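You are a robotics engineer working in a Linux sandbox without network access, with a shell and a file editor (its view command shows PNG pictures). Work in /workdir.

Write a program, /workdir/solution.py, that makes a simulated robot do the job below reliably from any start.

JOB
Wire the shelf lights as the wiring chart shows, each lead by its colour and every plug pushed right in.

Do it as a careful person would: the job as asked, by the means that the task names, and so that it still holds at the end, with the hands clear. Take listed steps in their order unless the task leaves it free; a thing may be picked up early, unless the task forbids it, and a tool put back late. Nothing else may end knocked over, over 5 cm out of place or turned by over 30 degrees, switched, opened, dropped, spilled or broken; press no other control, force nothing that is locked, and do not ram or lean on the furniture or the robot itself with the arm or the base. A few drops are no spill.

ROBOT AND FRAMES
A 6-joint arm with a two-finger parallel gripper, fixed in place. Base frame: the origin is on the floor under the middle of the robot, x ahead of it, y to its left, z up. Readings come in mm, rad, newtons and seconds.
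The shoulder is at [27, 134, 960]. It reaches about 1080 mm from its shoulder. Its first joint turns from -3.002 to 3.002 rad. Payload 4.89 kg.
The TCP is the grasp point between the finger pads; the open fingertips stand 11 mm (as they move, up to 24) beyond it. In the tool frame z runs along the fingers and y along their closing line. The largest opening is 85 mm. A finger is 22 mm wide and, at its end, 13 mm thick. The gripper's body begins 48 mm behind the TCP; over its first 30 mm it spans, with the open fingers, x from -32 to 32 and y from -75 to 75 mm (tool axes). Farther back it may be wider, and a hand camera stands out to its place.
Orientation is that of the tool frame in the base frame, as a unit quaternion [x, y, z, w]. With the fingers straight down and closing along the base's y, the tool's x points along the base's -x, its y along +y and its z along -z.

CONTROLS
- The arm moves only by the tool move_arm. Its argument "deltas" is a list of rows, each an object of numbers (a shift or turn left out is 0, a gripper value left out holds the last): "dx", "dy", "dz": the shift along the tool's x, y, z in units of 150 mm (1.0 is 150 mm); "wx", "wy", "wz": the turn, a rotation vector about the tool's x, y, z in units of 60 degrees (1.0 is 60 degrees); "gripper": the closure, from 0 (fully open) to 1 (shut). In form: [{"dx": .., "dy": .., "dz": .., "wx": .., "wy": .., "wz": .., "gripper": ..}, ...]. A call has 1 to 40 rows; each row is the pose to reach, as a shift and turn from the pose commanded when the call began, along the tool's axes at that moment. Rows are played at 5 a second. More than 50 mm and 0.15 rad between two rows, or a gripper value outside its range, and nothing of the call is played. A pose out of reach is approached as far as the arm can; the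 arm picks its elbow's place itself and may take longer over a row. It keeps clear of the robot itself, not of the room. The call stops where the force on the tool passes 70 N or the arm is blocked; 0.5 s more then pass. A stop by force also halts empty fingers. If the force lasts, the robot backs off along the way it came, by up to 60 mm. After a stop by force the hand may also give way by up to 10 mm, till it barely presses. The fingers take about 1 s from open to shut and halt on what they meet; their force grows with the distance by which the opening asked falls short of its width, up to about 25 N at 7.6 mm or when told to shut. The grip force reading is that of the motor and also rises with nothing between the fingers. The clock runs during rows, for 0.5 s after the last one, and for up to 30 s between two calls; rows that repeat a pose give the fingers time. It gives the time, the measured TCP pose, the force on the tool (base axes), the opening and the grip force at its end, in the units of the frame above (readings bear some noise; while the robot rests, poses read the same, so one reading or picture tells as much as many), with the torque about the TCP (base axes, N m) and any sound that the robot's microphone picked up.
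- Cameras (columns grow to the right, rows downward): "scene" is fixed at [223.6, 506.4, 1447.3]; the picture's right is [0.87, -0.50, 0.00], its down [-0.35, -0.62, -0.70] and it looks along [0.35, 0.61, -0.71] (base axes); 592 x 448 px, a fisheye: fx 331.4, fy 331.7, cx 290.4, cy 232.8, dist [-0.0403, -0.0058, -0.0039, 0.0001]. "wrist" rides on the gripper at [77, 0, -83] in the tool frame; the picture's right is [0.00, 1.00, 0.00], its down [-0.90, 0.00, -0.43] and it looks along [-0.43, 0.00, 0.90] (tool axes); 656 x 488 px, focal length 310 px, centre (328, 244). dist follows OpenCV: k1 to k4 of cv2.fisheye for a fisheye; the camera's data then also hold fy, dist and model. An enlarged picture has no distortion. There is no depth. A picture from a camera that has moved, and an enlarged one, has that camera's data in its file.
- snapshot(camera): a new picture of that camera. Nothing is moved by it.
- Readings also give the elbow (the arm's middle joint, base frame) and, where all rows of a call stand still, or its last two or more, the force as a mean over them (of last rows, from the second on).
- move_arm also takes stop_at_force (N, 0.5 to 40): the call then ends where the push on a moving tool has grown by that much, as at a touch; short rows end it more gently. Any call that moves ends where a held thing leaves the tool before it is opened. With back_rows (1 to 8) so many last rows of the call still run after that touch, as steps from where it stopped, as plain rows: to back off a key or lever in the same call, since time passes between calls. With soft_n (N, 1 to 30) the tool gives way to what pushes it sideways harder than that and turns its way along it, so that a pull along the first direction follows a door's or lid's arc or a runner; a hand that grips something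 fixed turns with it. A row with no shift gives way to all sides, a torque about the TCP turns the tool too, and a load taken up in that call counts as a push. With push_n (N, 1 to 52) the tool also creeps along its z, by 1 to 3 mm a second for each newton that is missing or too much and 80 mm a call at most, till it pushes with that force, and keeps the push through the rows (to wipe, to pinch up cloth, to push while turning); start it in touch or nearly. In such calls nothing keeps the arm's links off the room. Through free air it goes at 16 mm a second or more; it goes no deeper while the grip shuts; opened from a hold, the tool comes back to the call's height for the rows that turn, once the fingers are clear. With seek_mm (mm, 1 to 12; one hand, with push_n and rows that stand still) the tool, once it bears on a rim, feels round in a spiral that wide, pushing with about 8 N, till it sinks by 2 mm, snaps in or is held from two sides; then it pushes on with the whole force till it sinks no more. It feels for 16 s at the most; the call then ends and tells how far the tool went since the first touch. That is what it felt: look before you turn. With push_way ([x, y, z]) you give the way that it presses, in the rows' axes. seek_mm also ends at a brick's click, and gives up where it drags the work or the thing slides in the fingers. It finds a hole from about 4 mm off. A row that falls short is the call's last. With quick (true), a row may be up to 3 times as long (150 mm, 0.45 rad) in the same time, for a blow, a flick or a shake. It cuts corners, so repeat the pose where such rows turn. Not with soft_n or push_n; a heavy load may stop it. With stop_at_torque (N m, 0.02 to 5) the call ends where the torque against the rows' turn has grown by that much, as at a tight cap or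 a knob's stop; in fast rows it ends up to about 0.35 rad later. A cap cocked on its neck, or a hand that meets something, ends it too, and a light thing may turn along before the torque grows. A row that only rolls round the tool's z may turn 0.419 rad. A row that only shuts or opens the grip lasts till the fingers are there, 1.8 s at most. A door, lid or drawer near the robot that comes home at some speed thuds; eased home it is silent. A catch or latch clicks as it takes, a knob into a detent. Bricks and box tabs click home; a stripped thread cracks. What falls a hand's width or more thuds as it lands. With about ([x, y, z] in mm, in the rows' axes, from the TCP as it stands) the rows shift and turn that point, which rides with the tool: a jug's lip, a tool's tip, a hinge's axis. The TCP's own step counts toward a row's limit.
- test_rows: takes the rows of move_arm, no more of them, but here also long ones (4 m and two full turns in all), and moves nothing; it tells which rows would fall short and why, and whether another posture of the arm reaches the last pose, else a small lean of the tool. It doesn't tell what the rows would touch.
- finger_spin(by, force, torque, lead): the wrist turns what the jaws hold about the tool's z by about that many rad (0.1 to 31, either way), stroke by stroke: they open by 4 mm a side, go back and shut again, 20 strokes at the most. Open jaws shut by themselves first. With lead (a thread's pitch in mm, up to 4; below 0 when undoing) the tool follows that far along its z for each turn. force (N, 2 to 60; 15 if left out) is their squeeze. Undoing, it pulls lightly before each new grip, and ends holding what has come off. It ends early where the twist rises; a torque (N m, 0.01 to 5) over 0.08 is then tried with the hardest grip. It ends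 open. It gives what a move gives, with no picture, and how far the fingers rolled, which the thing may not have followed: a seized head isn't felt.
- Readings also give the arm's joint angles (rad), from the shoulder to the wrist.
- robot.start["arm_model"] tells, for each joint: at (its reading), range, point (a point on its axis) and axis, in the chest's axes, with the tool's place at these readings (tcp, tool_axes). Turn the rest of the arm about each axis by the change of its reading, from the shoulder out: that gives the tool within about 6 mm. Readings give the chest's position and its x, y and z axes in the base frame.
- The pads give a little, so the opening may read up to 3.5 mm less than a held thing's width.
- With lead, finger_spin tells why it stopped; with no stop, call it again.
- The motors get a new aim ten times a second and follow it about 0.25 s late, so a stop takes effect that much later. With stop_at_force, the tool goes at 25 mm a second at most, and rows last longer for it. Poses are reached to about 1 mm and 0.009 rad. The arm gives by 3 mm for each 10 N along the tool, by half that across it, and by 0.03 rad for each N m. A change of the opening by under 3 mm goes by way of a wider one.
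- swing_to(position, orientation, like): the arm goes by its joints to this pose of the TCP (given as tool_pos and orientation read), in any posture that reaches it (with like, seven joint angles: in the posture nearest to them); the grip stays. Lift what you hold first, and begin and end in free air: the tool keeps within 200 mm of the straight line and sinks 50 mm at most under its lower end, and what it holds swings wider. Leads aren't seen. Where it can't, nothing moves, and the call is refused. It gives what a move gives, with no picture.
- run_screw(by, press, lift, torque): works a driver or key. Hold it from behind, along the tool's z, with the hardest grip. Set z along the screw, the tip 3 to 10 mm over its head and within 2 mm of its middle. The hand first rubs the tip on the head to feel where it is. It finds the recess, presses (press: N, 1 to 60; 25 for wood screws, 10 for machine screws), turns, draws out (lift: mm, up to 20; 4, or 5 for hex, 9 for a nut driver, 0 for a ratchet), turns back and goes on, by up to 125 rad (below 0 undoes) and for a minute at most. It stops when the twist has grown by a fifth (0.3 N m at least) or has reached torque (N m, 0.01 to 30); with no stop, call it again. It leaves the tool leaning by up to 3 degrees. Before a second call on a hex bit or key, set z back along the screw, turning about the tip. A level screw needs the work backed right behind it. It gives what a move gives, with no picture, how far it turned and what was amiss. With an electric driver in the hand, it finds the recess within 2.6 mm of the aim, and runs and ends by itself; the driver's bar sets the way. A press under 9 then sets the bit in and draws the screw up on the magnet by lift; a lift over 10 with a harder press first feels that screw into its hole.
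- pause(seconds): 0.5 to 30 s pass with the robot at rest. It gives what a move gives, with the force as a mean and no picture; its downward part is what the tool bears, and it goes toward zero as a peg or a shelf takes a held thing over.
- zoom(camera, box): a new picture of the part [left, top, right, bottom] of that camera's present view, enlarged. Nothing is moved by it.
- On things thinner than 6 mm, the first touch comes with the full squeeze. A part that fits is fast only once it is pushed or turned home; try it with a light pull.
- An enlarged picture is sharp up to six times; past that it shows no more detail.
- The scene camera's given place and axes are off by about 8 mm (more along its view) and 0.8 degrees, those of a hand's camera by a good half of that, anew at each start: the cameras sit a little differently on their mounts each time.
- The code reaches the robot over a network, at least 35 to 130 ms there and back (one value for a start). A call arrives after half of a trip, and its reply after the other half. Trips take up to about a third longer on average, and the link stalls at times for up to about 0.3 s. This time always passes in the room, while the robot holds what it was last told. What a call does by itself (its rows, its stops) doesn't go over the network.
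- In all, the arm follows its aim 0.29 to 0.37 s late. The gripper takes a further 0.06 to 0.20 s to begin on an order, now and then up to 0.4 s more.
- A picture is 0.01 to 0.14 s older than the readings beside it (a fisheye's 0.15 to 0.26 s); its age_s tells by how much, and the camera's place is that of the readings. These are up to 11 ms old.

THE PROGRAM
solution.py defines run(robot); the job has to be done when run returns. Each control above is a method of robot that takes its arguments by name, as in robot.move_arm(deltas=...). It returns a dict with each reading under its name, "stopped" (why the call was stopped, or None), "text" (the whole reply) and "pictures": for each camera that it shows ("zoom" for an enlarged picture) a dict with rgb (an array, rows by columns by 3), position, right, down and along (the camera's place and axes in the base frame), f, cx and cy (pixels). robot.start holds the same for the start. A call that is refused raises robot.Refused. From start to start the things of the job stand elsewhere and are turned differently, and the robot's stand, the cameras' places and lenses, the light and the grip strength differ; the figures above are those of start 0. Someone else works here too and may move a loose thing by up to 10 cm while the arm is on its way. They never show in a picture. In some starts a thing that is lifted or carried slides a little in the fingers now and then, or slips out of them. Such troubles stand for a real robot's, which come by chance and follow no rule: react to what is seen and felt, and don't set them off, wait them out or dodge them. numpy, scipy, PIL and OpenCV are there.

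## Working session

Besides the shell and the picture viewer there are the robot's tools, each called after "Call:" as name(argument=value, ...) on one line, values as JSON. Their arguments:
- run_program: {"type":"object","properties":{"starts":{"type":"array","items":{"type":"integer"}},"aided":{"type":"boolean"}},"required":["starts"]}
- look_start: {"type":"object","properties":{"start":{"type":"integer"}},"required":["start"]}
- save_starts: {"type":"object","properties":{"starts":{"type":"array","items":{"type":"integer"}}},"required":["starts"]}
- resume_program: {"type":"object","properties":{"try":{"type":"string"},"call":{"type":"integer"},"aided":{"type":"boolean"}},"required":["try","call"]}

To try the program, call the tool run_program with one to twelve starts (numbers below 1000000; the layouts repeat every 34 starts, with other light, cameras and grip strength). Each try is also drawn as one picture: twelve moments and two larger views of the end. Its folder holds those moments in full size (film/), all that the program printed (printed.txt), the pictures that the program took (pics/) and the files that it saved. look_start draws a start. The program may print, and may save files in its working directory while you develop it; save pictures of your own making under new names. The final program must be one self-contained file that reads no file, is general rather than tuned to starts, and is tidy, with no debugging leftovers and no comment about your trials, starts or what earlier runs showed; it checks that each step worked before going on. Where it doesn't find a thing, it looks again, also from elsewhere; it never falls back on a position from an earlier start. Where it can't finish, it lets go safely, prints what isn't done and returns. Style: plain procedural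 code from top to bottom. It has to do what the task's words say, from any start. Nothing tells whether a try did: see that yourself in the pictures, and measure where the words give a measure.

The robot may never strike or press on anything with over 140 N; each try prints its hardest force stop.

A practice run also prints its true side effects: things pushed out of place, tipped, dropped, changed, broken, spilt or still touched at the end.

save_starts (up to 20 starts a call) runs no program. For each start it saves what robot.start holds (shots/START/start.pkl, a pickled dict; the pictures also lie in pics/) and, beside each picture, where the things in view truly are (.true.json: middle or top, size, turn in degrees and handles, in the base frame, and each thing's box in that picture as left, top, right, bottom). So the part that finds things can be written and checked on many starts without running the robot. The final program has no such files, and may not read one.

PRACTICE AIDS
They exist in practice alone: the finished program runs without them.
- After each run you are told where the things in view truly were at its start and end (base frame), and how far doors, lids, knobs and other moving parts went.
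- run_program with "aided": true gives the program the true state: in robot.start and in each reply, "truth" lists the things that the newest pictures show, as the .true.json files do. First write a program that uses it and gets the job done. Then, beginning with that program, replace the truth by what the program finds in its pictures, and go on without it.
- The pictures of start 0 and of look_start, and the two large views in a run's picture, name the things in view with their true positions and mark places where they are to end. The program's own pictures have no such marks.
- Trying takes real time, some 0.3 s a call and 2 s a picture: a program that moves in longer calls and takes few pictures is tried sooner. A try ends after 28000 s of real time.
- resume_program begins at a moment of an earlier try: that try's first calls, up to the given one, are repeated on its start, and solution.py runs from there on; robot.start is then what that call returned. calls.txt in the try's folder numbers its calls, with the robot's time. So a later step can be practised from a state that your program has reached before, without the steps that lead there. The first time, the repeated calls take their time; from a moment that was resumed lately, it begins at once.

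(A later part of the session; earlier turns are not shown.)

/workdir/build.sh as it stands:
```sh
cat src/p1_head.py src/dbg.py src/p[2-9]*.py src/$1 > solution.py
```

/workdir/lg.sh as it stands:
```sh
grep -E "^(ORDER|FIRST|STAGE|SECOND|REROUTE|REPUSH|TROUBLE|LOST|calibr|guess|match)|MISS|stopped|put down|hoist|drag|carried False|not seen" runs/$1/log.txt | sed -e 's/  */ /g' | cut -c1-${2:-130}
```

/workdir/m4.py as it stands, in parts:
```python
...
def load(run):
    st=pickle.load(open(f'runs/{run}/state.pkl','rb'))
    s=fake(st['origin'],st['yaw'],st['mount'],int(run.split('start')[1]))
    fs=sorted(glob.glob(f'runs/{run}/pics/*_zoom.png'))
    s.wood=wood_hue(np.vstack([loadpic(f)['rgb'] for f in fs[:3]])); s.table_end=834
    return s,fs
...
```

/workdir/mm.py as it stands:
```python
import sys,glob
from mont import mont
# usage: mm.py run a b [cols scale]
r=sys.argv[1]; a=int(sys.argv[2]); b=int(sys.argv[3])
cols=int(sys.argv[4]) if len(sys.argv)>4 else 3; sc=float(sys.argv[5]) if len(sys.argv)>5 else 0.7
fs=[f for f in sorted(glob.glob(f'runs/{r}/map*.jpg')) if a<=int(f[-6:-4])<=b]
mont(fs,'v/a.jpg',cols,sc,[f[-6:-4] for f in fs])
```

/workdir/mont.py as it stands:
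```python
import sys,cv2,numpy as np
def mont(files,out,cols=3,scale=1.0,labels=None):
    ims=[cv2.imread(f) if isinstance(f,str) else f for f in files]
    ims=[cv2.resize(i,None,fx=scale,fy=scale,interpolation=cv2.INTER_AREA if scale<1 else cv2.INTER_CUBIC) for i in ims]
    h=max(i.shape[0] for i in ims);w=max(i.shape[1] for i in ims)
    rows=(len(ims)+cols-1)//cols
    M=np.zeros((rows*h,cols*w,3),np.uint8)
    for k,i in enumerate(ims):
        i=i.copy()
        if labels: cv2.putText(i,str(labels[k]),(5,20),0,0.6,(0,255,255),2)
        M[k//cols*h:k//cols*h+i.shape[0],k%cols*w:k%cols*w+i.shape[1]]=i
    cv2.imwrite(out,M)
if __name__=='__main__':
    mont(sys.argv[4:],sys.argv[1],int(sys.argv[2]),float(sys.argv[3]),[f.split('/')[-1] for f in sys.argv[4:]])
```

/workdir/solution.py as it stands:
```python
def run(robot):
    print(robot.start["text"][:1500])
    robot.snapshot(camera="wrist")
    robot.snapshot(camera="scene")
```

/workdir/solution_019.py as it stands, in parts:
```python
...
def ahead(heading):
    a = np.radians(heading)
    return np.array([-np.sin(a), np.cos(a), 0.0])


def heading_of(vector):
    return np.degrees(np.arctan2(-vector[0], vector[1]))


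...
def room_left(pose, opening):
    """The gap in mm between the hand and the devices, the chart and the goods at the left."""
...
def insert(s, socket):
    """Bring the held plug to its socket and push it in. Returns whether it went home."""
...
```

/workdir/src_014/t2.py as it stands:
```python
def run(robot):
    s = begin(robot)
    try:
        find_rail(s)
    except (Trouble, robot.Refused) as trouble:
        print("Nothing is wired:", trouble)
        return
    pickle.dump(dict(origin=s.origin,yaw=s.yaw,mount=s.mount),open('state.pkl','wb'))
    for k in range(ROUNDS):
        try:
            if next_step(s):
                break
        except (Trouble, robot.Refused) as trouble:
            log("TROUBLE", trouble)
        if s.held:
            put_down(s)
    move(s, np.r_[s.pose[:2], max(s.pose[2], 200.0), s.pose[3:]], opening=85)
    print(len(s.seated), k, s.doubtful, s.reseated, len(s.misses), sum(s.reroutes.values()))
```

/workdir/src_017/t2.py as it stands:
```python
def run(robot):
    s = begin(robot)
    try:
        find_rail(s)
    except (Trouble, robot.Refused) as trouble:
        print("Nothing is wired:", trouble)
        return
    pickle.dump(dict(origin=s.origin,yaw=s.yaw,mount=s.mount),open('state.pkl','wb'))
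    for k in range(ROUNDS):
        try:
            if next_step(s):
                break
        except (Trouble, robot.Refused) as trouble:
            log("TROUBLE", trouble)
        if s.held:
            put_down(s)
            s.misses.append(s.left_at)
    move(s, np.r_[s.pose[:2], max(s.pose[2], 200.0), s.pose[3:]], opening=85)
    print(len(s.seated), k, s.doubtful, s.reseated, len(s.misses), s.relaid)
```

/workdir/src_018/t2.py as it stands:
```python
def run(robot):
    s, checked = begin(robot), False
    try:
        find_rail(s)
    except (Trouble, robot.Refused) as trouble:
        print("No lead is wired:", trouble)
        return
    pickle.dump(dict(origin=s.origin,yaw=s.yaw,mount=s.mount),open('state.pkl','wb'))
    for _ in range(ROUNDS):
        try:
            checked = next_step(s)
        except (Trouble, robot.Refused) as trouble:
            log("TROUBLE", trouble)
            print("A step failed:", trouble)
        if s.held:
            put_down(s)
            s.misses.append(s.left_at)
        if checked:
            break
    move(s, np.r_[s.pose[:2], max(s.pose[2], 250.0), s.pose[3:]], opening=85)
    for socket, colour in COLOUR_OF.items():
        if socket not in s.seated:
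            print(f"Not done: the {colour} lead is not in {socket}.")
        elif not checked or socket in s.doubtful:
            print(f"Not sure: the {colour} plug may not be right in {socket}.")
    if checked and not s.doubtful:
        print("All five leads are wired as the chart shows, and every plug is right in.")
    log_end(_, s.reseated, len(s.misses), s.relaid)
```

Call:
resume_program(try="019_start103", call=322)

```text
start 103: the program ran to its end; ended at 773 s after 2 calls; force stops 0; side effects: none; picture: runs/021_start103/film.png
truly, at the start (base frame, mm): red lead middle [352.0, 492.0, 746.0]; red plug middle [377.0, 524.0, 748.0], turned -82.0 degrees; red plug middle [447.0, 598.0, 747.0], turned -19.0 degrees; black lead middle [761.0, 530.0, 743.0]; black plug middle [670.0, 609.0, 747.0], turned 16.0 degrees; black plug middle [797.0, 645.0, 747.0], turned 16.0 degrees; blue lead middle [2.0, 522.0, 743.0]; blue plug middle [-3.0, 632.0, 747.0], turned -27.0 degrees; blue plug middle [94.0, 582.0, 747.0], turned -27.0 degrees; yellow lead middle [233.0, 459.0, 744.0]; yellow plug middle [154.0, 527.0, 747.0], turned 32.0 degrees; yellow plug middle [205.0, 533.0, 748.0], turned 53.0 degrees; green lead middle [439.0, 551.0, 743.0]; green plug middle [428.0, 649.0, 747.0], turned -17.0 degrees; green plug middle [505.0, 625.0, 747.0], turned -17.0 degrees; bottle cap middle [-188.0, 590.0, 910.0], turned -105.0 degrees
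truly, at the end (base frame, mm): red lead middle [338.0, 463.0, 744.0]; red plug middle [379.0, 524.0, 747.0], turned -76.0 degrees; red plug middle [413.0, 545.0, 747.0], turned -9.0 degrees; black lead middle [238.0, 584.0, 756.0]; black plug middle [337.0, 671.0, 748.0], turned -4.0 degrees; blue lead middle [322.0, 595.0, 761.0]; blue plug middle [404.0, 682.0, 783.0], turned 0.0 degrees; yellow lead middle [241.0, 464.0, 743.0]; yellow plug middle [196.0, 547.0, 747.0], turned 9.0 degrees; yellow plug middle [219.0, 546.0, 747.0], turned 41.0 degrees; green lead middle [634.0, 596.0, 763.0]
time: 772.5
tool_pos: [374.8, 258.0, 926.0]
orientation: [-0.46, 0.887, -0.023, 0.023]
ft_force: [0.9, 0.5, 0.4]
moment: [-0.02, 0.01, -0.02]
width: 0.0
finger_force: 30.2
joint angles: [0.375, -0.115, 0.0, 2.279, 2.213, 1.611, -0.583]
elbow: [11.4, -10.1, 1381.4]
joints allow a turn about the tool's z of: [3.491, -2.443]
chest position: [-0.1, -0.1, 959.9]
chest axes: [[1.0, 0.0, 0.0], [0.0, 1.0, 0.0], [0.0, 0.0, 1.0]]
```

```bash
cd /workdir && cp solution_019.py solution.py && python - <<'EOF'
import json,numpy as np,sys
sys.path.insert(0,'.')
import solution_019 as S
np.set_printoptions(precision=1,suppress=True)
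org=np.array([85.,698.,739.5])
lean=np.radians(25.5)
M=np.array([[0, -np.cos(lean), -np.sin(lean)], [1, 0, 0], [0, -np.sin(lean), np.cos(lean)]])
for n in [50,214,258,266,286,293,311,314,329,332,340,357,359,366,378,381,387]:
    j=json.load(open(f'runs/019_start103/pics/{n:03d}_zoom.json'))
    A=np.column_stack([j[k] for k in('right','down','along')]); H=A@M.T
    tcp=np.array(j['position'])-H@S.CAMERA_PLACE-org
    hd=S.heading_of(np.cross(H[:,1],S.UP)); tilt=np.degrees(np.arctan2(H[:,2]@S.ahead(hd),-H[2,2]))
    pose=np.r_[tcp,hd,tilt]
    print(n,pose,'room',round(S.room_left(pose,27.),1),'room32 lower',round(S.room_left(pose-(0,0,32,0,0),27.),1))
EOF
ls runs/019_start103/film
```

```text
50 [ 312.  -129.3  287.9   -0.1   -5.5] room 175.0 room32 lower 143.0
214 [ 467.3 -181.    59.4  -65.1   25.2] room 72.7 room32 lower 40.7
258 [   4.7 -125.1   59.   -27.6   27. ] room 68.4 room32 lower 36.4
266 [ 317.7 -114.9   86.4    0.1    4.9] room 85.0 room32 lower 75.5
286 [ 166.7 -197.    59.8   71.4   28.1] room 66.7 room32 lower 34.7
293 [ 155.6 -116.8   86.6    0.3    5. ] room 86.8 room32 lower 77.6
311 [ 240.1 -182.7  121.7  -90.    -5.6] room 107.7 room32 lower 107.7
314 [ 226.7 -174.    59.9  174.9   28.7] room 26.0 room32 lower 23.2
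329 [ 230.4 -170.9  122.   -90.1   -5.4] room 95.8 room32 lower 95.8
332 [ 205.6 -169.2   59.3  -90.7   26.9] room 68.9 room32 lower 36.9
340 [   1.2 -116.1   90.5   -0.2    5.3] room 86.4 room32 lower 77.4
357 [ 33.2 -89.6 120.5 -90.   -5.6] room 44.6 room32 lower 38.1
359 [  20.1  -88.4   58.3 -110.1    0. ] room 18.3 room32 lower 6.3
366 [ 244.  -105.8   86.2    0.1  -20.1] room 52.6 room32 lower 43.4
378 [ 225.9 -160.5  121.7  -70.1   -5.4] room 78.2 room32 lower 76.0
381 [ 219.2 -162.5   66.9  -56.1  -16.9] room 66.6 room32 lower 65.6
387 [ 242.2 -113.3   85.1   -0.1    4.9] room 83.5 room32 lower 74.1
00_0s.png
01_34s.png
02_61s.png
03_110s.png
04_152s.png
05_195s.png
06_252s.png
07_317s.png
08_419s.png
09_594s.png
10_738s.png
11_876s.png
```

```bash
cd /workdir && sh build.sh t2.py && python -m py_compile solution.py
```

```text
(no output)
```

Call:
run_program(starts=[137,171,205,239,273,307,163,169,181,187], aided=false)

```text
start 137: the program ran to its end; ended at 765 s after 326 calls; force stops 0; side effects: none; picture: runs/022_start137/film.png
truly, at the start (base frame, mm): red lead middle [352.0, 492.0, 746.0]; red plug middle [377.0, 524.0, 748.0], turned -82.0 degrees; red plug middle [447.0, 598.0, 747.0], turned -19.0 degrees; black lead middle [761.0, 530.0, 743.0]; black plug middle [670.0, 609.0, 747.0], turned 16.0 degrees; black plug middle [797.0, 645.0, 747.0], turned 16.0 degrees; blue lead middle [2.0, 522.0, 743.0]; blue plug middle [-3.0, 632.0, 747.0], turned -27.0 degrees; blue plug middle [94.0, 582.0, 747.0], turned -27.0 degrees; yellow lead middle [233.0, 459.0, 744.0]; yellow plug middle [154.0, 527.0, 747.0], turned 32.0 degrees; yellow plug middle [205.0, 533.0, 748.0], turned 53.0 degrees; green lead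 middle [439.0, 551.0, 743.0]; green plug middle [428.0, 649.0, 747.0], turned -17.0 degrees; green plug middle [505.0, 625.0, 747.0], turned -17.0 degrees
truly, at the end (base frame, mm): red lead middle [199.0, 596.0, 765.0]; red plug middle [85.0, 683.0, 784.0], turned 0.0 degrees; red plug middle [328.0, 683.0, 784.0], turned 180.0 degrees; black lead middle [258.0, 599.0, 759.0]; black plug middle [153.0, 685.0, 784.0], turned 0.0 degrees; black plug middle [366.0, 685.0, 784.0], turned 0.0 degrees; blue lead middle [323.0, 596.0, 761.0]; blue plug middle [240.0, 682.0, 784.0], turned 0.0 degrees; blue plug middle [404.0, 682.0, 784.0], turned 0.0 degrees; yellow lead middle [473.0, 596.0, 763.0]; yellow plug middle [442.0, 683.0, 784.0], turned 0.0 degrees; yellow plug middle [507.0, 683.0, 784.0], turned 0.0 degrees; green lead middle [634.0, 596.0, 763.0]; green plug middle [603.0, 683.0, 784.0], turned 0.0 degrees; green plug middle [667.0, 683.0, 784.0], turned 0.0 degrees; wiring chart middle [390.0, 947.0, 953.0], turned 0.0 degrees
All five leads are wired as the chart shows, and every plug is right in.
11 [] 0 []

start 171: the program ran to its end; ended at 848 s after 353 calls; force stops 0; side effects: none; picture: runs/022_start171/film.png
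truly, at the start (base frame, mm): red lead middle [352.0, 492.0, 746.0]; red plug middle [377.0, 524.0, 748.0], turned -82.0 degrees; red plug middle [447.0, 598.0, 747.0], turned -19.0 degrees; black lead middle [761.0, 530.0, 743.0]; black plug middle [670.0, 609.0, 747.0], turned 16.0 degrees; black plug middle [797.0, 645.0, 747.0], turned 16.0 degrees; blue lead middle [2.0, 522.0, 743.0]; blue plug middle [-3.0, 632.0, 747.0], turned -27.0 degrees; blue plug middle [94.0, 582.0, 747.0], turned -27.0 degrees; yellow lead middle [233.0, 459.0, 744.0]; yellow plug middle [154.0, 527.0, 747.0], turned 32.0 degrees; yellow plug middle [205.0, 533.0, 748.0], turned 53.0 degrees; green lead middle [439.0, 551.0, 743.0]; green plug middle [428.0, 649.0, 747.0], turned -17.0 degrees; green plug middle [505.0, 625.0, 747.0], turned -17.0 degrees; bottle cap middle [-188.0, 685.0, 933.0], turned -20.0 degrees
truly, at the end (base frame, mm): red lead middle [213.0, 598.0, 761.0]; red plug middle [85.0, 683.0, 784.0], turned -180.0 degrees; red plug middle [328.0, 683.0, 784.0], turned 0.0 degrees; black lead middle [256.0, 599.0, 759.0]; black plug middle [153.0, 685.0, 784.0], turned 0.0 degrees; black plug middle [366.0, 685.0, 784.0], turned 0.0 degrees; blue lead middle [322.0, 597.0, 760.0]; blue plug middle [240.0, 682.0, 784.0], turned 0.0 degrees; blue plug middle [404.0, 682.0, 784.0], turned 0.0 degrees; yellow lead middle [474.0, 596.0, 763.0]; yellow plug middle [442.0, 683.0, 784.0], turned 0.0 degrees; yellow plug middle [507.0, 683.0, 784.0], turned 0.0 degrees; green lead middle [635.0, 596.0, 762.0]; green plug middle [603.0, 683.0, 784.0], turned 0.0 degrees; green plug middle [667.0, 683.0, 784.0], turned 0.0 degrees; wiring chart middle [390.0, 947.0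, 953.0], turned 0.0 degrees
All five leads are wired as the chart shows, and every plug is right in.
13 [] 2 []

start 205: the program ran to its end; ended at 963 s after 401 calls; force stops 0; side effects: none; picture: runs/022_start205/film.png
truly, at the start (base frame, mm): red lead middle [352.0, 492.0, 746.0]; red plug middle [377.0, 524.0, 748.0], turned -82.0 degrees; red plug middle [447.0, 598.0, 747.0], turned -19.0 degrees; black lead middle [761.0, 530.0, 743.0]; black plug middle [670.0, 609.0, 747.0], turned 16.0 degrees; black plug middle [797.0, 645.0, 747.0], turned 16.0 degrees; blue lead middle [2.0, 522.0, 743.0]; blue plug middle [-3.0, 632.0, 747.0], turned -27.0 degrees; blue plug middle [94.0, 582.0, 747.0], turned -27.0 degrees; yellow lead middle [233.0, 459.0, 744.0]; yellow plug middle [154.0, 527.0, 747.0], turned 32.0 degrees; yellow plug middle [205.0, 533.0, 748.0], turned 53.0 degrees; green lead middle [439.0, 551.0, 743.0]; green plug middle [428.0, 649.0, 747.0], turned -17.0 degrees; green plug middle [505.0, 625.0, 747.0], turned -17.0 degrees; pomelo tea bottle middle [-188.0, 590.0, 827.0], turned -105.0 degrees
truly, at the end (base frame, mm): red lead middle [206.0, 596.0, 762.0]; red plug middle [85.0, 683.0, 784.0], turned 0.0 degrees; red plug middle [328.0, 683.0, 784.0], turned 159.0 degrees; black lead middle [260.0, 601.0, 758.0]; black plug middle [153.0, 685.0, 784.0], turned 0.0 degrees; black plug middle [366.0, 685.0, 784.0], turned 0.0 degrees; blue lead middle [322.0, 596.0, 760.0]; blue plug middle [240.0, 682.0, 784.0], turned 0.0 degrees; blue plug middle [404.0, 682.0, 784.0], turned 0.0 degrees; yellow lead middle [475.0, 596.0, 763.0]; yellow plug middle [442.0, 683.0, 784.0], turned 0.0 degrees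; yellow plug middle [507.0, 683.0, 784.0], turned 0.0 degrees; green lead middle [636.0, 596.0, 763.0]; green plug middle [603.0, 683.0, 784.0], turned 0.0 degrees; green plug middle [667.0, 683.0, 784.0], turned 0.0 degrees; wiring chart middle [390.0, 947.0, 953.0], turned 0.0 degrees
All five leads are wired as the chart shows, and every plug is right in.
16 [] 3 ['black', 'yellow']

start 239: the program ran to its end; ended at 2654 s after 930 calls; force stops 0; side effects: none; picture: runs/022_start239/film.png
truly, at the start (base frame, mm): red lead middle [352.0, 492.0, 746.0]; red plug middle [377.0, 524.0, 748.0], turned -82.0 degrees; red plug middle [447.0, 598.0, 747.0], turned -19.0 degrees; black lead middle [761.0, 530.0, 743.0]; black plug middle [670.0, 609.0, 747.0], turned 16.0 degrees; black plug middle [797.0, 645.0, 747.0], turned 16.0 degrees; blue lead middle [2.0, 522.0, 743.0]; blue plug middle [-3.0, 632.0, 747.0], turned -27.0 degrees; blue plug middle [94.0, 582.0, 747.0], turned -27.0 degrees; yellow lead middle [233.0, 459.0, 744.0]; yellow plug middle [154.0, 527.0, 747.0], turned 32.0 degrees; yellow plug middle [205.0, 533.0, 748.0], turned 53.0 degrees; green lead middle [439.0, 551.0, 743.0]; green plug middle [428.0, 649.0, 747.0], turned -17.0 degrees; green plug middle [505.0, 625.0, 747.0], turned -17.0 degrees
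truly, at the end (base frame, mm): red lead middle [348.0, 613.0, 776.0]; red plug middle [282.0, 563.0, 753.0], turned -22.0 degrees; red plug middle [328.0, 683.0, 784.0], turned 180.0 degrees; black lead middle [258.0, 600.0, 759.0]; black plug middle [153.0, 685.0, 784.0], turned 0.0 degrees; black plug middle [366.0, 685.0, 784.0], turned 0.0 degrees; blue lead middle [323.0, 596.0, 760.0]; blue plug middle [240.0, 682.0, 784.0], turned 0.0 degrees; blue plug middle [404.0, 682.0, 784.0], turned 0.0 degrees; yellow lead middle [473.0, 596.0, 762.0]; yellow plug middle [442.0, 683.0, 784.0], turned 0.0 degrees; yellow plug middle [507.0, 683.0, 784.0], turned 0.0 degrees; green lead middle [634.0, 596.0, 762.0]; green plug middle [603.0, 683.0, 784.0], turned 0.0 degrees; green plug middle [667.0, 683.0, 784.0], turned 0.0 degrees; wiring chart middle [390.0, 947.0, 953.0], turned 0.0 degrees
Not done: the red lead is not in sign IN.
Not sure: the red plug may not be right in driver SIGN.
Not sure: the black plug may not be right in sensor OUT.
Not sure: the black plug may not be right in driver SENSOR.
Not sure: the blue plug may not be right in price display DATA.
Not sure: the blue plug may not be right in driver PRICE.
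Not sure: the yellow plug may not be right in driver LIGHTS.
Not sure: the yellow plug may not be right in bar A IN.
Not sure: the green plug may not be right in bar A OUT.
Not sure: the green plug may not be right in bar B IN.
35 [] 4 ['red', 'red', 'red', 'red', 'red', 'red', 'red', 'red', 'red', 'red', 'red', 'red', 'red', 'red', 'red', 'red', 'red', 'red', 'red', 'red', 'red', 'red']

start 273: the program ran to its end; ended at 2792 s after 962 calls; force stops 0; side effects: none; picture: runs/022_start273/film.png
truly, at the start (base frame, mm): red lead middle [352.0, 492.0, 746.0]; red plug middle [377.0, 524.0, 748.0], turned -82.0 degrees; red plug middle [447.0, 598.0, 747.0], turned -19.0 degrees; black lead middle [761.0, 530.0, 743.0]; black plug middle [670.0, 609.0, 747.0], turned 16.0 degrees; black plug middle [797.0, 645.0, 747.0], turned 16.0 degrees; blue plug middle [94.0, 582.0, 747.0], turned -27.0 degrees; yellow lead middle [233.0, 459.0, 744.0]; yellow plug middle [154.0, 527.0, 747.0], turned 32.0 degrees; yellow plug middle [205.0, 533.0, 748.0], turned 53.0 degrees; green lead middle [439.0, 551.0, 743.0]; green plug middle [428.0, 649.0, 747.0], turned -17.0 degrees; green plug middle [505.0, 625.0, 747.0], turned -17.0 degrees
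truly, at the end (base frame, mm): red lead middle [348.0, 614.0, 776.0]; red plug middle [280.0, 564.0, 754.0], turned -24.0 degrees; red plug middle [328.0, 683.0, 784.0], turned 180.0 degrees; black lead middle [253.0, 600.0, 759.0]; black plug middle [153.0, 685.0, 784.0], turned 0.0 degrees; black plug middle [366.0, 685.0, 784.0], turned 12.0 degrees; blue lead middle [323.0, 596.0, 760.0]; blue plug middle [240.0, 682.0, 784.0], turned 0.0 degrees; blue plug middle [404.0, 682.0, 784.0], turned 0.0 degrees; yellow lead middle [473.0, 596.0, 763.0]; yellow plug middle [442.0, 683.0, 784.0], turned 0.0 degrees; yellow plug middle [507.0, 683.0, 784.0], turned 0.0 degrees; green plug middle [603.0, 683.0, 784.0], turned 0.0 degrees; green plug middle [667.0, 683.0, 784.0], turned 0.0 degrees; wiring chart middle [390.0, 947.0, 953.0], turned 0.0 degrees
Not done: the red lead is not in sign IN.
Not sure: the red plug may not be right in driver SIGN.
Not sure: the black plug may not be right in sensor OUT.
Not sure: the black plug may not be right in driver SENSOR.
Not sure: the blue plug may not be right in price display DATA.
Not sure: the blue plug may not be right in driver PRICE.
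Not sure: the yellow plug may not be right in driver LIGHTS.
Not sure: the yellow plug may not be right in bar A IN.
Not sure: the green plug may not be right in bar A OUT.
Not sure: the green plug may not be right in bar B IN.
35 [] 2 ['red', 'red', 'red', 'red', 'red', 'red', 'red', 'red', 'red', 'red', 'red', 'red', 'red', 'red', 'red', 'red', 'red', 'red', 'red', 'red', 'red', 'red', 'red', 'red']

start 307: the program ran to its end; ended at 1566 s after 650 calls; force stops 0; side effects: none; picture: runs/022_start307/film.png
truly, at the start (base frame, mm): red lead middle [352.0, 492.0, 746.0]; red plug middle [377.0, 524.0, 748.0], turned -82.0 degrees; red plug middle [447.0, 598.0, 747.0], turned -19.0 degrees; black lead middle [761.0, 530.0, 743.0]; black plug middle [670.0, 609.0, 747.0], turned 16.0 degrees; black plug middle [797.0, 645.0, 747.0], turned 16.0 degrees; blue lead middle [2.0, 522.0, 743.0]; blue plug middle [-3.0, 632.0, 747.0], turned -27.0 degrees; blue plug middle [94.0, 582.0, 747.0], turned -27.0 degrees; yellow lead middle [233.0, 459.0, 744.0]; yellow plug middle [154.0, 527.0, 747.0], turned 32.0 degrees; yellow plug middle [205.0, 533.0, 748.0], turned 53.0 degrees; green lead middle [439.0, 551.0, 743.0]; green plug middle [428.0, 649.0, 747.0], turned -17.0 degrees; green plug middle [505.0, 625.0, 747.0], turned -17.0 degrees
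truly, at the end (base frame, mm): red lead middle [184.0, 652.0, 784.0]; red plug middle [85.0, 683.0, 784.0], turned 179.0 degrees; red plug middle [328.0, 683.0, 784.0], turned 180.0 degrees; black lead middle [253.0, 597.0, 767.0]; black plug middle [366.0, 685.0, 784.0], turned 0.0 degrees; black plug middle [153.0, 685.0, 784.0], turned -180.0 degrees; blue lead middle [322.0, 595.0, 764.0]; blue plug middle [240.0, 682.0, 784.0], turned 0.0 degrees; blue plug middle [404.0, 682.0, 784.0], turned 0.0 degrees; yellow lead middle [473.0, 596.0, 763.0]; yellow plug middle [442.0, 683.0, 784.0], turned 0.0 degrees; yellow plug middle [507.0, 683.0, 784.0], turned 0.0 degrees; green lead middle [634.0, 596.0, 762.0]; green plug middle [603.0, 683.0, 784.0], turned 0.0 degrees; green plug middle [667.0, 683.0, 784.0], turned 0.0 degrees; wiring chart middle [390.0, 947.0, 953.0], turned 0.0 degrees
All five leads are wired as the chart shows, and every plug is right in.
25 ['sign IN', 'driver SIGN'] 7 ['black', 'red', 'red', 'red', 'red']

start 163: the program ran to its end; ended at 816 s after 340 calls; force stops 0; side effects: none; picture: runs/022_start163/film.png
truly, at the start (base frame, mm): red lead middle [428.0, 497.0, 743.0]; red plug middle [340.0, 592.0, 747.0], turned 5.0 degrees; red plug middle [500.0, 605.0, 747.0], turned 5.0 degrees; black lead middle [795.0, 442.0, 743.0]; black plug middle [690.0, 501.0, 747.0], turned 27.0 degrees; black plug middle [808.0, 561.0, 747.0], turned 27.0 degrees; blue lead middle [140.0, 483.0, 743.0]; blue plug middle [57.0, 555.0, 747.0], turned 19.0 degrees; blue plug middle [161.0, 592.0, 747.0], turned 19.0 degrees; yellow lead middle [340.0, 427.0, 744.0]; yellow plug middle [283.0, 508.0, 747.0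], turned 12.0 degrees; yellow plug middle [361.0, 525.0, 748.0], turned 12.0 degrees; green lead middle [450.0, 398.0, 741.0]; green plug middle [460.0, 496.0, 748.0], turned -30.0 degrees; green plug middle [529.0, 456.0, 747.0], turned -30.0 degrees; bottle cap middle [-138.0, 730.0, 913.0], turned 170.0 degrees
truly, at the end (base frame, mm): red lead middle [252.0, 546.0, 764.0]; red plug middle [378.0, 633.0, 784.0], turned 0.0 degrees; red plug middle [135.0, 633.0, 784.0], turned -180.0 degrees; black lead middle [307.0, 547.0, 770.0]; black plug middle [416.0, 635.0, 783.0], turned 180.0 degrees; black plug middle [203.0, 635.0, 784.0], turned -180.0 degrees; blue lead middle [369.0, 544.0, 765.0]; blue plug middle [290.0, 632.0, 784.0], turned 0.0 degrees; blue plug middle [454.0, 632.0, 784.0], turned 0.0 degrees; yellow lead middle [523.0, 546.0, 763.0]; yellow plug middle [492.0, 633.0, 784.0], turned 0.0 degrees; yellow plug middle [557.0, 633.0, 784.0], turned 0.0 degrees; green lead middle [687.0, 545.0, 764.0]; green plug middle [653.0, 633.0, 784.0], turned 0.0 degrees; green plug middle [717.0, 633.0, 784.0], turned 1.0 degrees; wiring chart middle [425.0, 889.0, 953.0], turned -1.0 degrees
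All five leads are wired as the chart shows, and every plug is right in.
13 [] 3 ['black']

start 169: the program ran to its end; ended at 935 s after 394 calls; force stops 0; side effects: none; picture: runs/022_start169/film.png
truly, at the start (base frame, mm): red lead middle [532.0, 515.0, 743.0]; red plug middle [407.0, 550.0, 747.0], turned 37.0 degrees; red plug middle [536.0, 645.0, 747.0], turned 37.0 degrees; black lead middle [717.0, 489.0, 743.0]; black plug middle [622.0, 564.0, 747.0], turned 19.0 degrees; black plug middle [747.0, 606.0, 747.0], turned 19.0 degrees; blue lead middle [110.0, 517.0, 743.0]; blue plug middle [109.0, 627.0, 747.0], turned -29.0 degrees; blue plug middle [205.0, 573.0, 747.0], turned -29.0 degrees; yellow lead middle [323.0, 477.0, 743.0]; yellow plug middle [260.0, 554.0, 747.0], turned 16.0 degrees; yellow plug middle [337.0, 576.0, 747.0], turned 16.0 degrees; green lead middle [655.0, 561.0, 746.0]; green plug middle [623.0, 650.0, 747.0], turned -1.0 degrees; green plug middle [703.0, 648.0, 747.0], turned -1.0 degrees
truly, at the end (base frame, mm): red lead middle [313.0, 598.0, 760.0]; red plug middle [185.0, 682.0, 783.0], turned 0.0 degrees; red plug middle [428.0, 683.0, 784.0], turned 0.0 degrees; black lead middle [358.0, 600.0, 759.0]; black plug middle [253.0, 685.0, 784.0], turned 0.0 degrees; black plug middle [466.0, 685.0, 784.0], turned 0.0 degrees; blue lead middle [421.0, 596.0, 761.0]; blue plug middle [340.0, 682.0, 784.0], turned 0.0 degrees; blue plug middle [504.0, 682.0, 784.0], turned 0.0 degrees; yellow lead middle [577.0, 596.0, 762.0]; yellow plug middle [542.0, 683.0, 784.0], turned 0.0 degrees; yellow plug middle [607.0, 683.0, 784.0], turned 0.0 degrees; green lead middle [728.0, 599.0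, 762.0]; green plug middle [703.0, 683.0, 784.0], turned 0.0 degrees; green plug middle [767.0, 683.0, 784.0], turned 0.0 degrees; wiring chart middle [504.0, 939.0, 953.0], turned 1.0 degrees
All five leads are wired as the chart shows, and every plug is right in.
15 [] 4 ['yellow', 'red']

start 181: the program ran to its end; ended at 894 s after 370 calls; force stops 0; side effects: none; picture: runs/022_start181/film.png
truly, at the start (base frame, mm): red lead middle [649.0, 250.0, 743.0]; red plug middle [648.0, 380.0, 747.0], turned -38.0 degrees; red plug middle [775.0, 282.0, 747.0], turned -38.0 degrees; black lead middle [878.0, -25.0, 743.0]; black plug middle [898.0, 94.0, 747.0], turned -42.0 degrees; black plug middle [995.0, 5.0, 747.0], turned -42.0 degrees; blue lead middle [384.0, 515.0, 743.0]; blue plug middle [435.0, 613.0, 747.0], turned -58.0 degrees; blue plug middle [494.0, 520.0, 747.0], turned -58.0 degrees; yellow lead middle [489.0, 340.0, 743.0]; yellow plug middle [496.0, 439.0, 747.0], turned -28.0 degrees; yellow plug middle [567.0, 402.0, 747.0], turned -28.0 degrees; green lead middle [752.0, 104.0, 743.0]; green plug middle [765.0, 202.0, 747.0], turned -31.0 degrees; green plug middle [833.0, 160.0, 747.0], turned -31.0 degrees; bottle cap middle [284.0, 692.0, 910.0], turned -150.0 degrees
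truly, at the end (base frame, mm): red lead middle [561.0, 421.0, 769.0]; red plug middle [715.0, 392.0, 784.0], turned -45.0 degrees; red plug middle [543.0, 564.0, 784.0], turned 135.0 degrees; black lead middle [606.0, 378.0, 767.0]; black plug middle [592.0, 518.0, 784.0], turned -45.0 degrees; black plug middle [743.0, 367.0, 784.0], turned -45.0 degrees; blue lead middle [652.0, 332.0, 764.0]; blue plug middle [768.0, 338.0, 784.0], turned 135.0 degrees; blue plug middle [652.0, 454.0, 784.0], turned -45.0 degrees; yellow lead middle [756.0, 228.0, 762.0]; yellow plug middle [795.0, 312.0, 784.0], turned -45.0 degrees; yellow plug middle [841.0, 266.0, 784.0], turned -45.0 degrees; green lead middle [871.0, 113.0, 762.0]; green plug middle [909.0, 198.0, 784.0], turned -45.0 degrees; green plug middle [954.0, 152.0, 784.0], turned -45.0 degrees; wiring chart middle [942.0, 528.0, 953.0], turned -44.0 degrees
All five leads are wired as the chart shows, and every plug is right in.
14 [] 2 ['blue']

start 187: the program ran to its end; ended at 692 s after 305 calls; force stops 0; side effects: none; picture: runs/022_start187/film.png
truly, at the start (base frame, mm): red lead middle [320.0, 611.0, 743.0]; red plug middle [283.0, 735.0, 747.0], turned -21.0 degrees; red plug middle [432.0, 677.0, 747.0], turned -21.0 degrees; black lead middle [720.0, 613.0, 743.0]; black plug middle [628.0, 691.0, 747.0], turned 17.0 degrees; black plug middle [755.0, 728.0, 747.0], turned 17.0 degrees; blue lead middle [45.0, 609.0, 743.0]; blue plug middle [-1.0, 709.0, 747.0], turned -5.0 degrees; blue plug middle [109.0, 699.0, 747.0], turned -5.0 degrees; yellow lead middle [172.0, 610.0, 743.0]; yellow plug middle [155.0, 708.0, 747.0], turned -13.0 degrees; yellow plug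 middle [232.0, 689.0, 747.0], turned -13.0 degrees; green lead middle [501.0, 573.0, 743.0]; green plug middle [476.0, 669.0, 747.0], turned -9.0 degrees; green plug middle [555.0, 656.0, 747.0], turned -9.0 degrees
truly, at the end (base frame, mm): red lead middle [206.0, 698.0, 758.0]; black lead middle [257.0, 697.0, 764.0]; blue lead middle [318.0, 695.0, 766.0]; yellow lead middle [475.0, 696.0, 762.0]; yellow plug middle [442.0, 782.0, 783.0], turned 0.0 degrees; yellow plug middle [507.0, 783.0, 784.0], turned 0.0 degrees; green lead middle [636.0, 696.0, 763.0]; green plug middle [603.0, 783.0, 784.0], turned 0.0 degrees; green plug middle [667.0, 783.0, 784.0], turned 0.0 degrees; wiring chart middle [390.0, 1047.0, 953.0], turned 0.0 degrees
All five leads are wired as the chart shows, and every plug is right in.
10 [] 0 []
```

```bash
cd /workdir && sh lg.sh 022_start239 | sed -n 20,50p; grep -n "HALT" runs/022_*/log.txt | cut -c1-200 | head -12; python mm.py 022_start239 9 20 3 0.7
```

```text
ORDER blue ['red'] 0.01 468.40
FIRST blue [ 9.21 -115.47 8.3 ]
 hoist (np.float64(165.0), np.float64(-190.0)) driver PRICE bent -1 -1 [176, 1]
SECOND blue [ 154.44 -192.08 8.3 ] price display DATA 540.90
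ORDER red [] 0.00 584.20
FIRST red [ 286.58 -157.75 8.3 ]
 hoist (np.float64(30.0), np.float64(-180.0)) driver SIGN bent -1 -1 [81, 0]
SECOND red [ 176.83 -150.49 8.3 ] sign IN 670.80
REROUTE red driver SIGN
 hoist (np.float64(30.0), np.float64(-180.0)) driver SIGN bent 0 -1 [1, 0]
SECOND red [ 177.49 -153.83 8.3 ] sign IN 756.90
 MISS
SECOND red [ 177.89 -153.44 8.3 ] sign IN 772.70
 MISS
SECOND red [ 177.46 -153.34 8.3 ] sign IN 788.40
REROUTE red driver SIGN
 hoist (np.float64(30.0), np.float64(-180.0)) driver SIGN bent 0 -1 [1, 0]
SECOND red [ 194.96 -134.83 8.3 ] sign IN 874.30
 MISS
SECOND red [ 195.13 -134.59 8.3 ] sign IN 905.90
 MISS
SECOND red [ 194.98 -134.82 8.3 ] sign IN 937.40
REROUTE red driver SIGN
 hoist (np.float64(30.0), np.float64(-180.0)) driver SIGN bent 0 -1 [1, 0]
SECOND red [ 197.75 -132.44 8.3 ] sign IN 1024.20
REROUTE red driver SIGN
 hoist (np.float64(30.0), np.float64(-180.0)) driver SIGN bent 0 -1 [1, 0]
SECOND red [ 197.81 -133.57 8.3 ] sign IN 1111.30
REROUTE red driver SIGN
 hoist (np.float64(30.0), np.float64(-180.0)) driver SIGN bent 0 -1 [1, 0]
SECOND red [ 198.16 -132.54 8.3 ] sign IN 1196.70
runs/022_start137/log.txt:233:  HALT row 3 (row 3: joint 3 at its end (1 is at the shoulder); short by 30.0 mm and 0.0 rad) t 765.30 tcp [580.79 -20.12 218.77] to [582.   -20.48 250.     0.     4.5 ] 
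runs/022_start163/log.txt:253:  HALT row 3 (row 3: joint 3 at its end (1 is at the shoulder); short by 30.0 mm and 0.0 rad) t 815.60 tcp [580.01 -20.32 220.59] to [582.   -20.48 250.     0.     4.5 ] 
runs/022_start169/log.txt:42:  HALT stopped in row 7: the force on the tool changed by as much as was asked; the commanded pose now lies on the row's line, as far along as the tool got t 147.00 tcp [ 
runs/022_start169/log.txt:59:  HALT stopped in row 7: the force on the tool changed by as much as was asked; the commanded pose now lies on the row's line, as far along as the tool got t 183.70 tcp [ 
runs/022_start171/log.txt:263:  HALT row 3 (row 3: joint 3 at its end (1 is at the shoulder); short by 30.0 mm and 0.0 rad) t 848.40 tcp [581.51 -22.14 218.28] to [582.   -20.48 250.     0.     4.5 ] 
runs/022_start187/log.txt:75:  HALT stopped in row 4: the force on the tool changed by as much as was asked; the commanded pose now lies on the row's line, as far along as the tool got t 261.50 tcp [ 
runs/022_start205/log.txt:302:  HALT row 3 (row 3: joint 3 at its end (1 is at the shoulder); short by 31.0 mm and 0.0 rad) t 962.80 tcp [580.15 -21.56 218.77] to [582.   -20.48 250.     0.     4.5 ] 
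runs/022_start239/log.txt:19:  HALT stopped in row 4: the force on the tool changed by as much as was asked; the commanded pose now lies on the row's line, as far along as the tool got t 66.30 tcp [ 3
runs/022_start273/log.txt:19:  HALT stopped in row 4: the force on the tool changed by as much as was asked; the commanded pose now lies on the row's line, as far along as the tool got t 66.40 tcp [ 3
runs/022_start307/log.txt:411:  HALT stopped in row 5: the force on the tool changed by as much as was asked; the commanded pose now lies on the row's line, as far along as the tool got t 1368.60 tcp 
runs/022_start307/log.txt:494:  HALT row 3 (row 3: joint 3 at its end (1 is at the shoulder); short by 30.0 mm and 0.0 rad) t 1566.00 tcp [582.27 -23.04 221.64] to [582.   -20.48 250.     0.     4.5 ]
```

View /workdir/v/a.jpg

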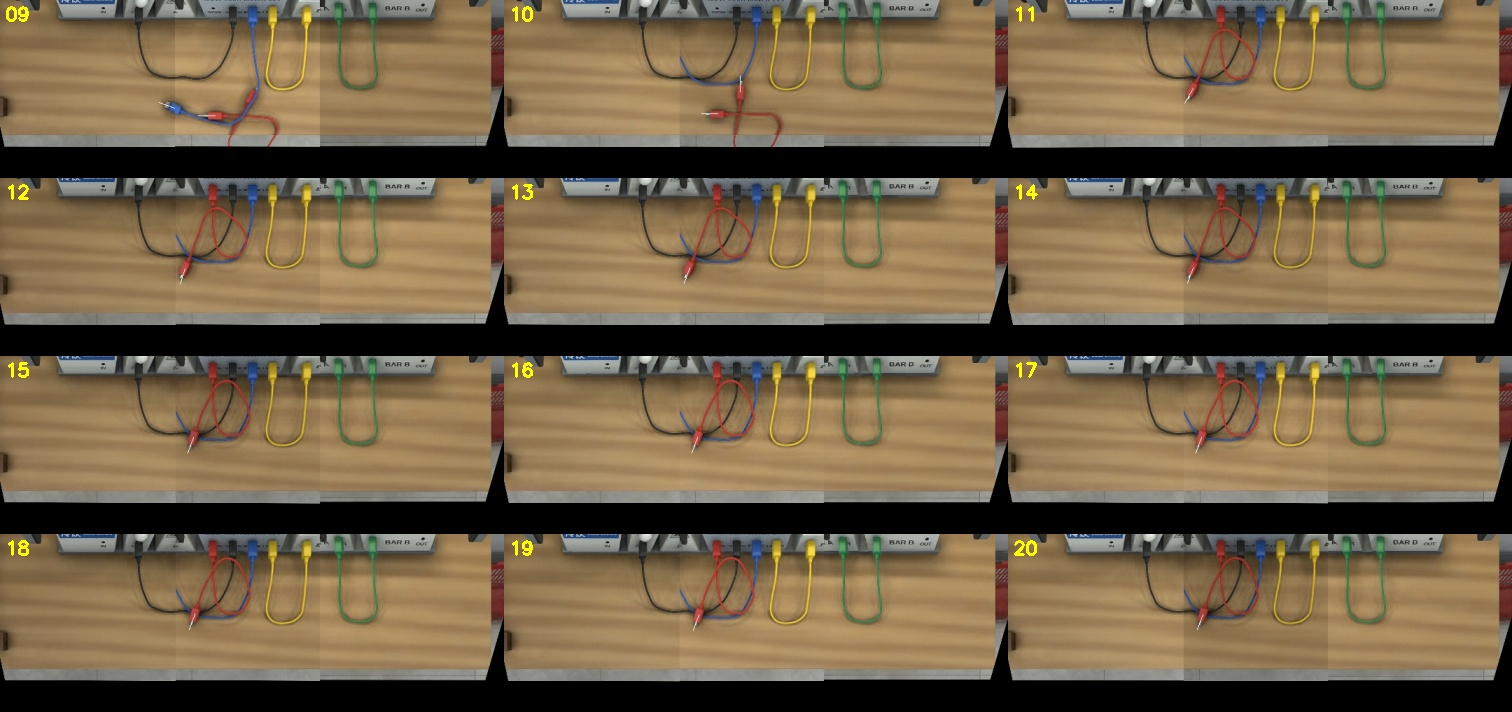

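```bash
cd /workdir && awk '/^SECOND red/{n++} n>=2 && n<=7' runs/022_start239/log.txt | grep -vE "loose|on top|SURVEY|push|carried True" | sed 's/  */ /g' | cut -c1-150 | head -32; echo; sh lg.sh 022_start307 110 | sed -n '/ORDER red/,$p'; python - <<'EOF'
from mont import mont
fs=[f'runs/022_start273/map{k:02d}.jpg' for k in (9,10,11,12,13,16)]+[f'runs/022_start307/map{k:02d}.jpg' for k in (11,12,13,14,15,17,19,21,23,24,25,26)]
mont(fs,'v/a.jpg',3,0.7,[f[-13:-4] for f in fs])
EOF
```

```text
SECOND red [ 177.49 -153.83 8.3 ] sign IN 756.90
 near 32 c=[ 177.39 -152.8 8.36] hd=153.8 pitch=-7.5 roll=-0.0 seen=1.00 err=-1.00 sc=-1.00 cov 0.00
 MISS
SECOND red [ 177.89 -153.44 8.3 ] sign IN 772.70
 near 33 c=[ 177.14 -153.01 8.32] hd=153.7 pitch=-7.7 roll=0.2 seen=1.00 err=-1.00 sc=-1.00 cov 0.00
 MISS
SECOND red [ 177.46 -153.34 8.3 ] sign IN 788.40
REROUTE red driver SIGN
 seated driver SIGN 34 c=[243.23 -14.3 45. ] hd=0.2 pitch=0.0 roll=-0.0 seen=1.00 err=-1.00 sc=-1.00 off [ 0.23 0.7 -0. ]
 shut 15.30 [-2.2 -0.1 0.5] clearance 1.00 None
 unplugged 15.30 [ 0.2 -0.5 1. ] None pop
 hoist (np.float64(30.0), np.float64(-180.0)) driver SIGN bent 0 -1 [1, 0]
 held 35 c=[ 243.88 -112.99 63.51] hd=0.1 pitch=-19.5 roll=0.3 seen=0.84 err=-1.00 sc=-1.00 shift [ 0.05 -0.08 -0.62] w 14.80
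 hold [-0.59 -0.05 21.57] 24.97 room 4.54 reach 281.91
SECOND red [ 194.96 -134.83 8.3 ] sign IN 874.30
 near 36 c=[ 194.54 -135.54 8.44] hd=156.8 pitch=-10.1 roll=8.7 seen=0.94 err=-1.00 sc=-1.00 cov 0.00
 over 37 c=[ 196.21 -135.53 14.41] hd=154.0 pitch=-20.5 roll=11.5 seen=1.00 err=-1.00 sc=-1.00 grip None
 MISS
SECOND red [ 195.13 -134.59 8.3 ] sign IN 905.90
 near 38 c=[ 194.63 -135.4 8.44] hd=156.9 pitch=-9.9 roll=8.7 seen=0.94 err=-1.00 sc=-1.00 cov 0.00
 over 39 c=[ 195.91 -135.45 13.27] hd=154.1 pitch=-19.5 roll=11.5 seen=1.00 err=-1.00 sc=-1.00 grip None
 MISS
SECOND red [ 194.98 -134.82 8.3 ] sign IN 937.40
REROUTE red driver SIGN
 seated driver SIGN 40 c=[243.23 -14.48 45. ] hd=0.3 pitch=0.0 roll=-0.0 seen=1.00 err=-1.00 sc=-1.00 off [ 0.23 0.52 -0. ]
 shut 14.90 [-0.1 -0.1 0.5] clearance 1.00 None
 unplugged 14.90 [ 0.2 -0.3 -0.8] None pop
 hoist (np.float64(30.0), np.float64(-180.0)) driver SIGN bent 0 -1 [1, 0]
 held 41 c=[ 242.64 -113.34 63.66] hd=0.1 pitch=-20.0 roll=0.0 seen=0.84 err=-1.00 sc=-1.00 shift [ 0.33 -0.08 -0.02] w 14.90
 hold [-0.32 -0.33 20.47] 25.04 room 3.83 reach 281.66

ORDER red [] 0.00 750.30
FIRST red [ 336.12 -158.37 8.3 ]
 hoist (np.float64(30.0), np.float64(-180.0)) driver SIGN bent -1 -1 [81, 0]
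SECOND red [ 175.35 -153. 8.3 ] sign IN 840.70
 MISS
SECOND red [ 175.21 -152.81 8.3 ] sign IN 857.50
 MISS
SECOND red [ 175.24 -153.08 8.3 ] sign IN 874.40
REROUTE red driver SIGN
 hoist (np.float64(30.0), np.float64(-180.0)) driver SIGN bent 0 -1 [1, 0]
SECOND red [ 189.62 -151.35 8.3 ] sign IN 964.60
 MISS
SECOND red [ 189.6 -151.01 8.3 ] sign IN 981.30
 MISS
SECOND red [ 189.74 -151.17 8.3 ] sign IN 997.70
REROUTE red driver SIGN
 hoist (np.float64(30.0), np.float64(-180.0)) driver SIGN bent 0 -1 [1, 0]
SECOND red [ 189.05 -150.98 8.3 ] sign IN 1088.30
REROUTE red driver SIGN
 hoist (np.float64(30.0), np.float64(-180.0)) driver SIGN bent 0 -1 [1, 0]
SECOND red [ 72.77 -190.48 8.3 ] sign IN 1177.30
REROUTE red driver SIGN
 hoist (np.float64(30.0), np.float64(-180.0)) driver SIGN bent 0 -1 [1, 0]
SECOND red [ 79.41 -198.98 8.3 ] sign IN 1266.10
 put down at 0.00 -90.00
 HALT stopped in row 5: the force on the tool changed by as much as was asked; the commanded pose now lies on 
SECOND red [ 38.64 -109.21 8.3 ] sign IN 1379.20
REPUSH sign IN
REPUSH driver SIGN
```

View /workdir/v/a.jpg

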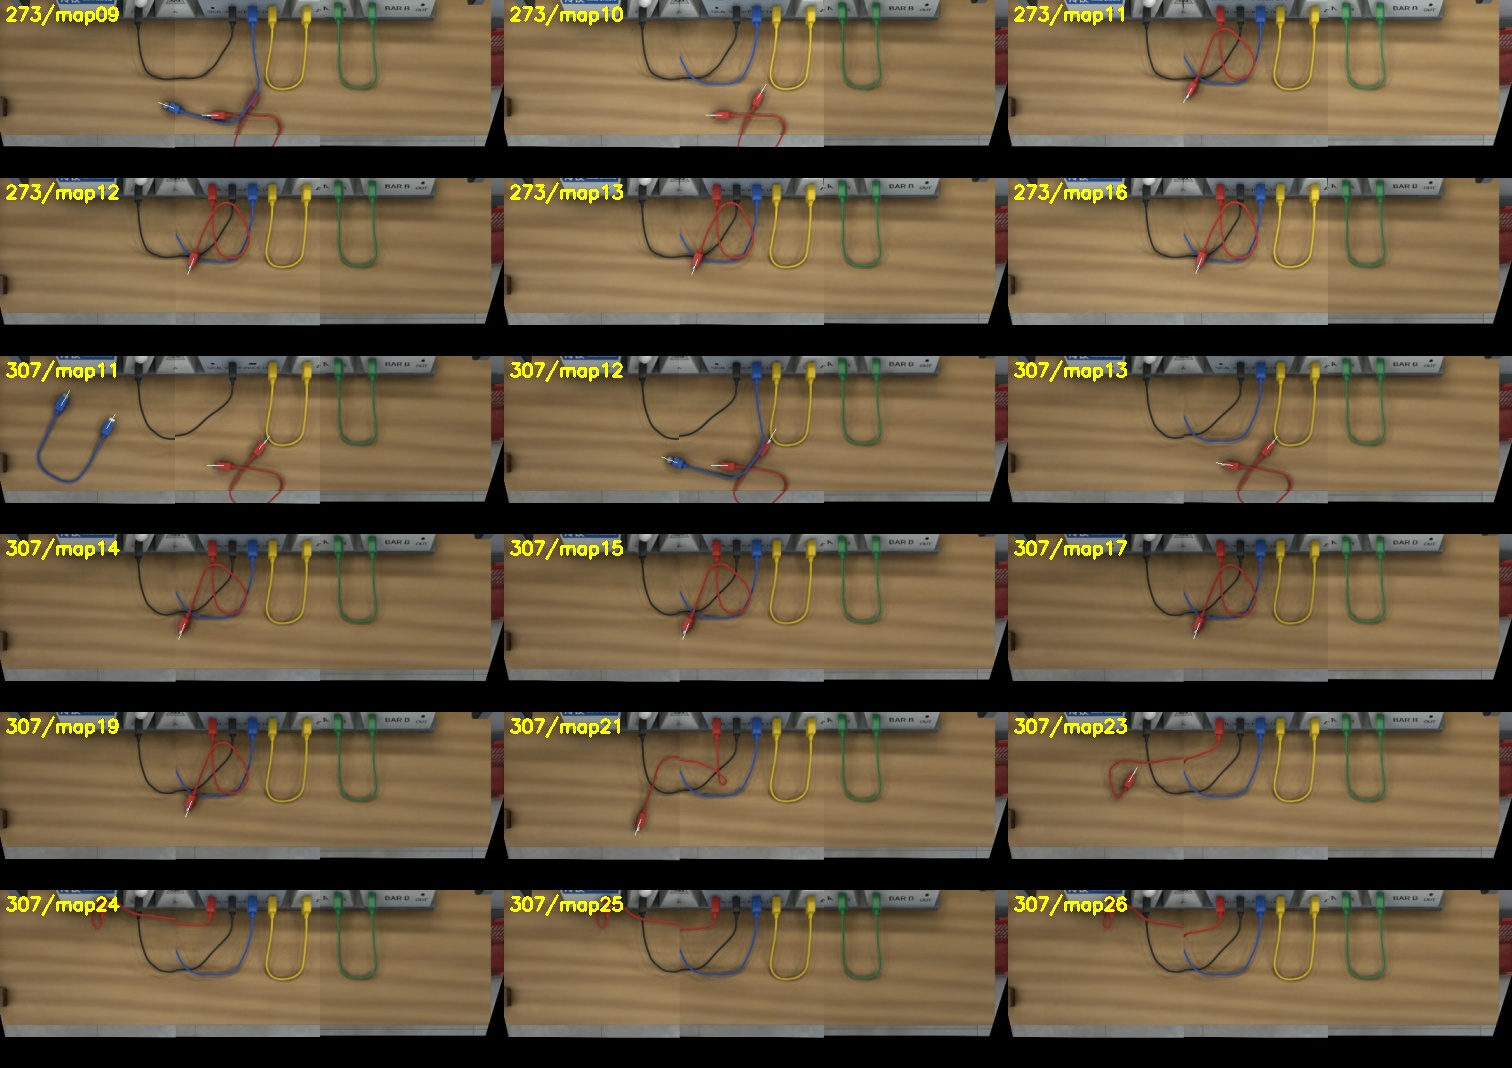

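```bash
cd /workdir && python - <<'EOF'
import json,glob,cv2
from mont import mont
fs=[]
for f in sorted(glob.glob('runs/019_start103/pics/*zoom.json')):
    j=json.load(open(f))
    if j['f']<600 and 380<j['position'][0]<410: fs.append(f[:-4]+'png')
ims=[cv2.rotate(cv2.imread(f),cv2.ROTATE_180)[60:] for f in fs[:12]]
mont(ims,'v/a.jpg',4,0.58,[f[-12:-9] for f in fs])
EOF
sh lg.sh 022_start205 110 | sed -n '4,$p' | grep -v SECOND | head -30; grep PINCH runs/022_start205/log.txt
```

```text
ORDER yellow ['blue', 'red', 'black', 'green'] 12.01 43.40
STAGE green [343.51 -48.42 8.3 ]
 put down at 305.00 -90.00
ORDER black ['green', 'yellow', 'blue', 'red'] 13.17 76.60
FIRST black [583.94 -90.24 8.3 ]
 hoist (np.float64(275.0), np.float64(-150.0)) sensor OUT bent 1 1 [17, 111]
 MISS
 MISS
REROUTE black sensor OUT
 hoist (np.float64(270.0), np.float64(-150.0)) sensor OUT bent 0 1 [19, 31]
ORDER blue ['red', 'green', 'yellow'] 6.04 406.90
FIRST blue [ 8.88 -115.78 8.3 ]
 hoist (np.float64(170.0), np.float64(-195.0)) driver PRICE bent -1 -1 [121, 4]
ORDER red ['green', 'yellow'] 20.08 532.50
FIRST red [ 340.56 -145.04 8.3 ]
 hoist (np.float64(30.0), np.float64(-180.0)) driver SIGN bent -1 -1 [121, 0]
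ORDER yellow ['green'] 11.00 670.70
STAGE green [420.09 -71.74 8.3 ]
 put down at 460.00 -90.00
ORDER yellow ['green'] 2.00 700.00
FIRST yellow [ 220.53 -166.99 8.3 ]
 hoist (np.float64(540.0), np.float64(-130.0)) driver LIGHTS bent 1 1 [0, 91]
ORDER green [] 2.04 828.40
FIRST green [459.96 -88.77 8.3 ]
 hoist (np.float64(455.0), np.float64(-185.0)) bar B IN bent -1 -1 [80, 0]
PINCH yellow [ 125.27 -218.67    8.3 ] (np.float64(-2.005827089310521), np.float64(0.0))
```

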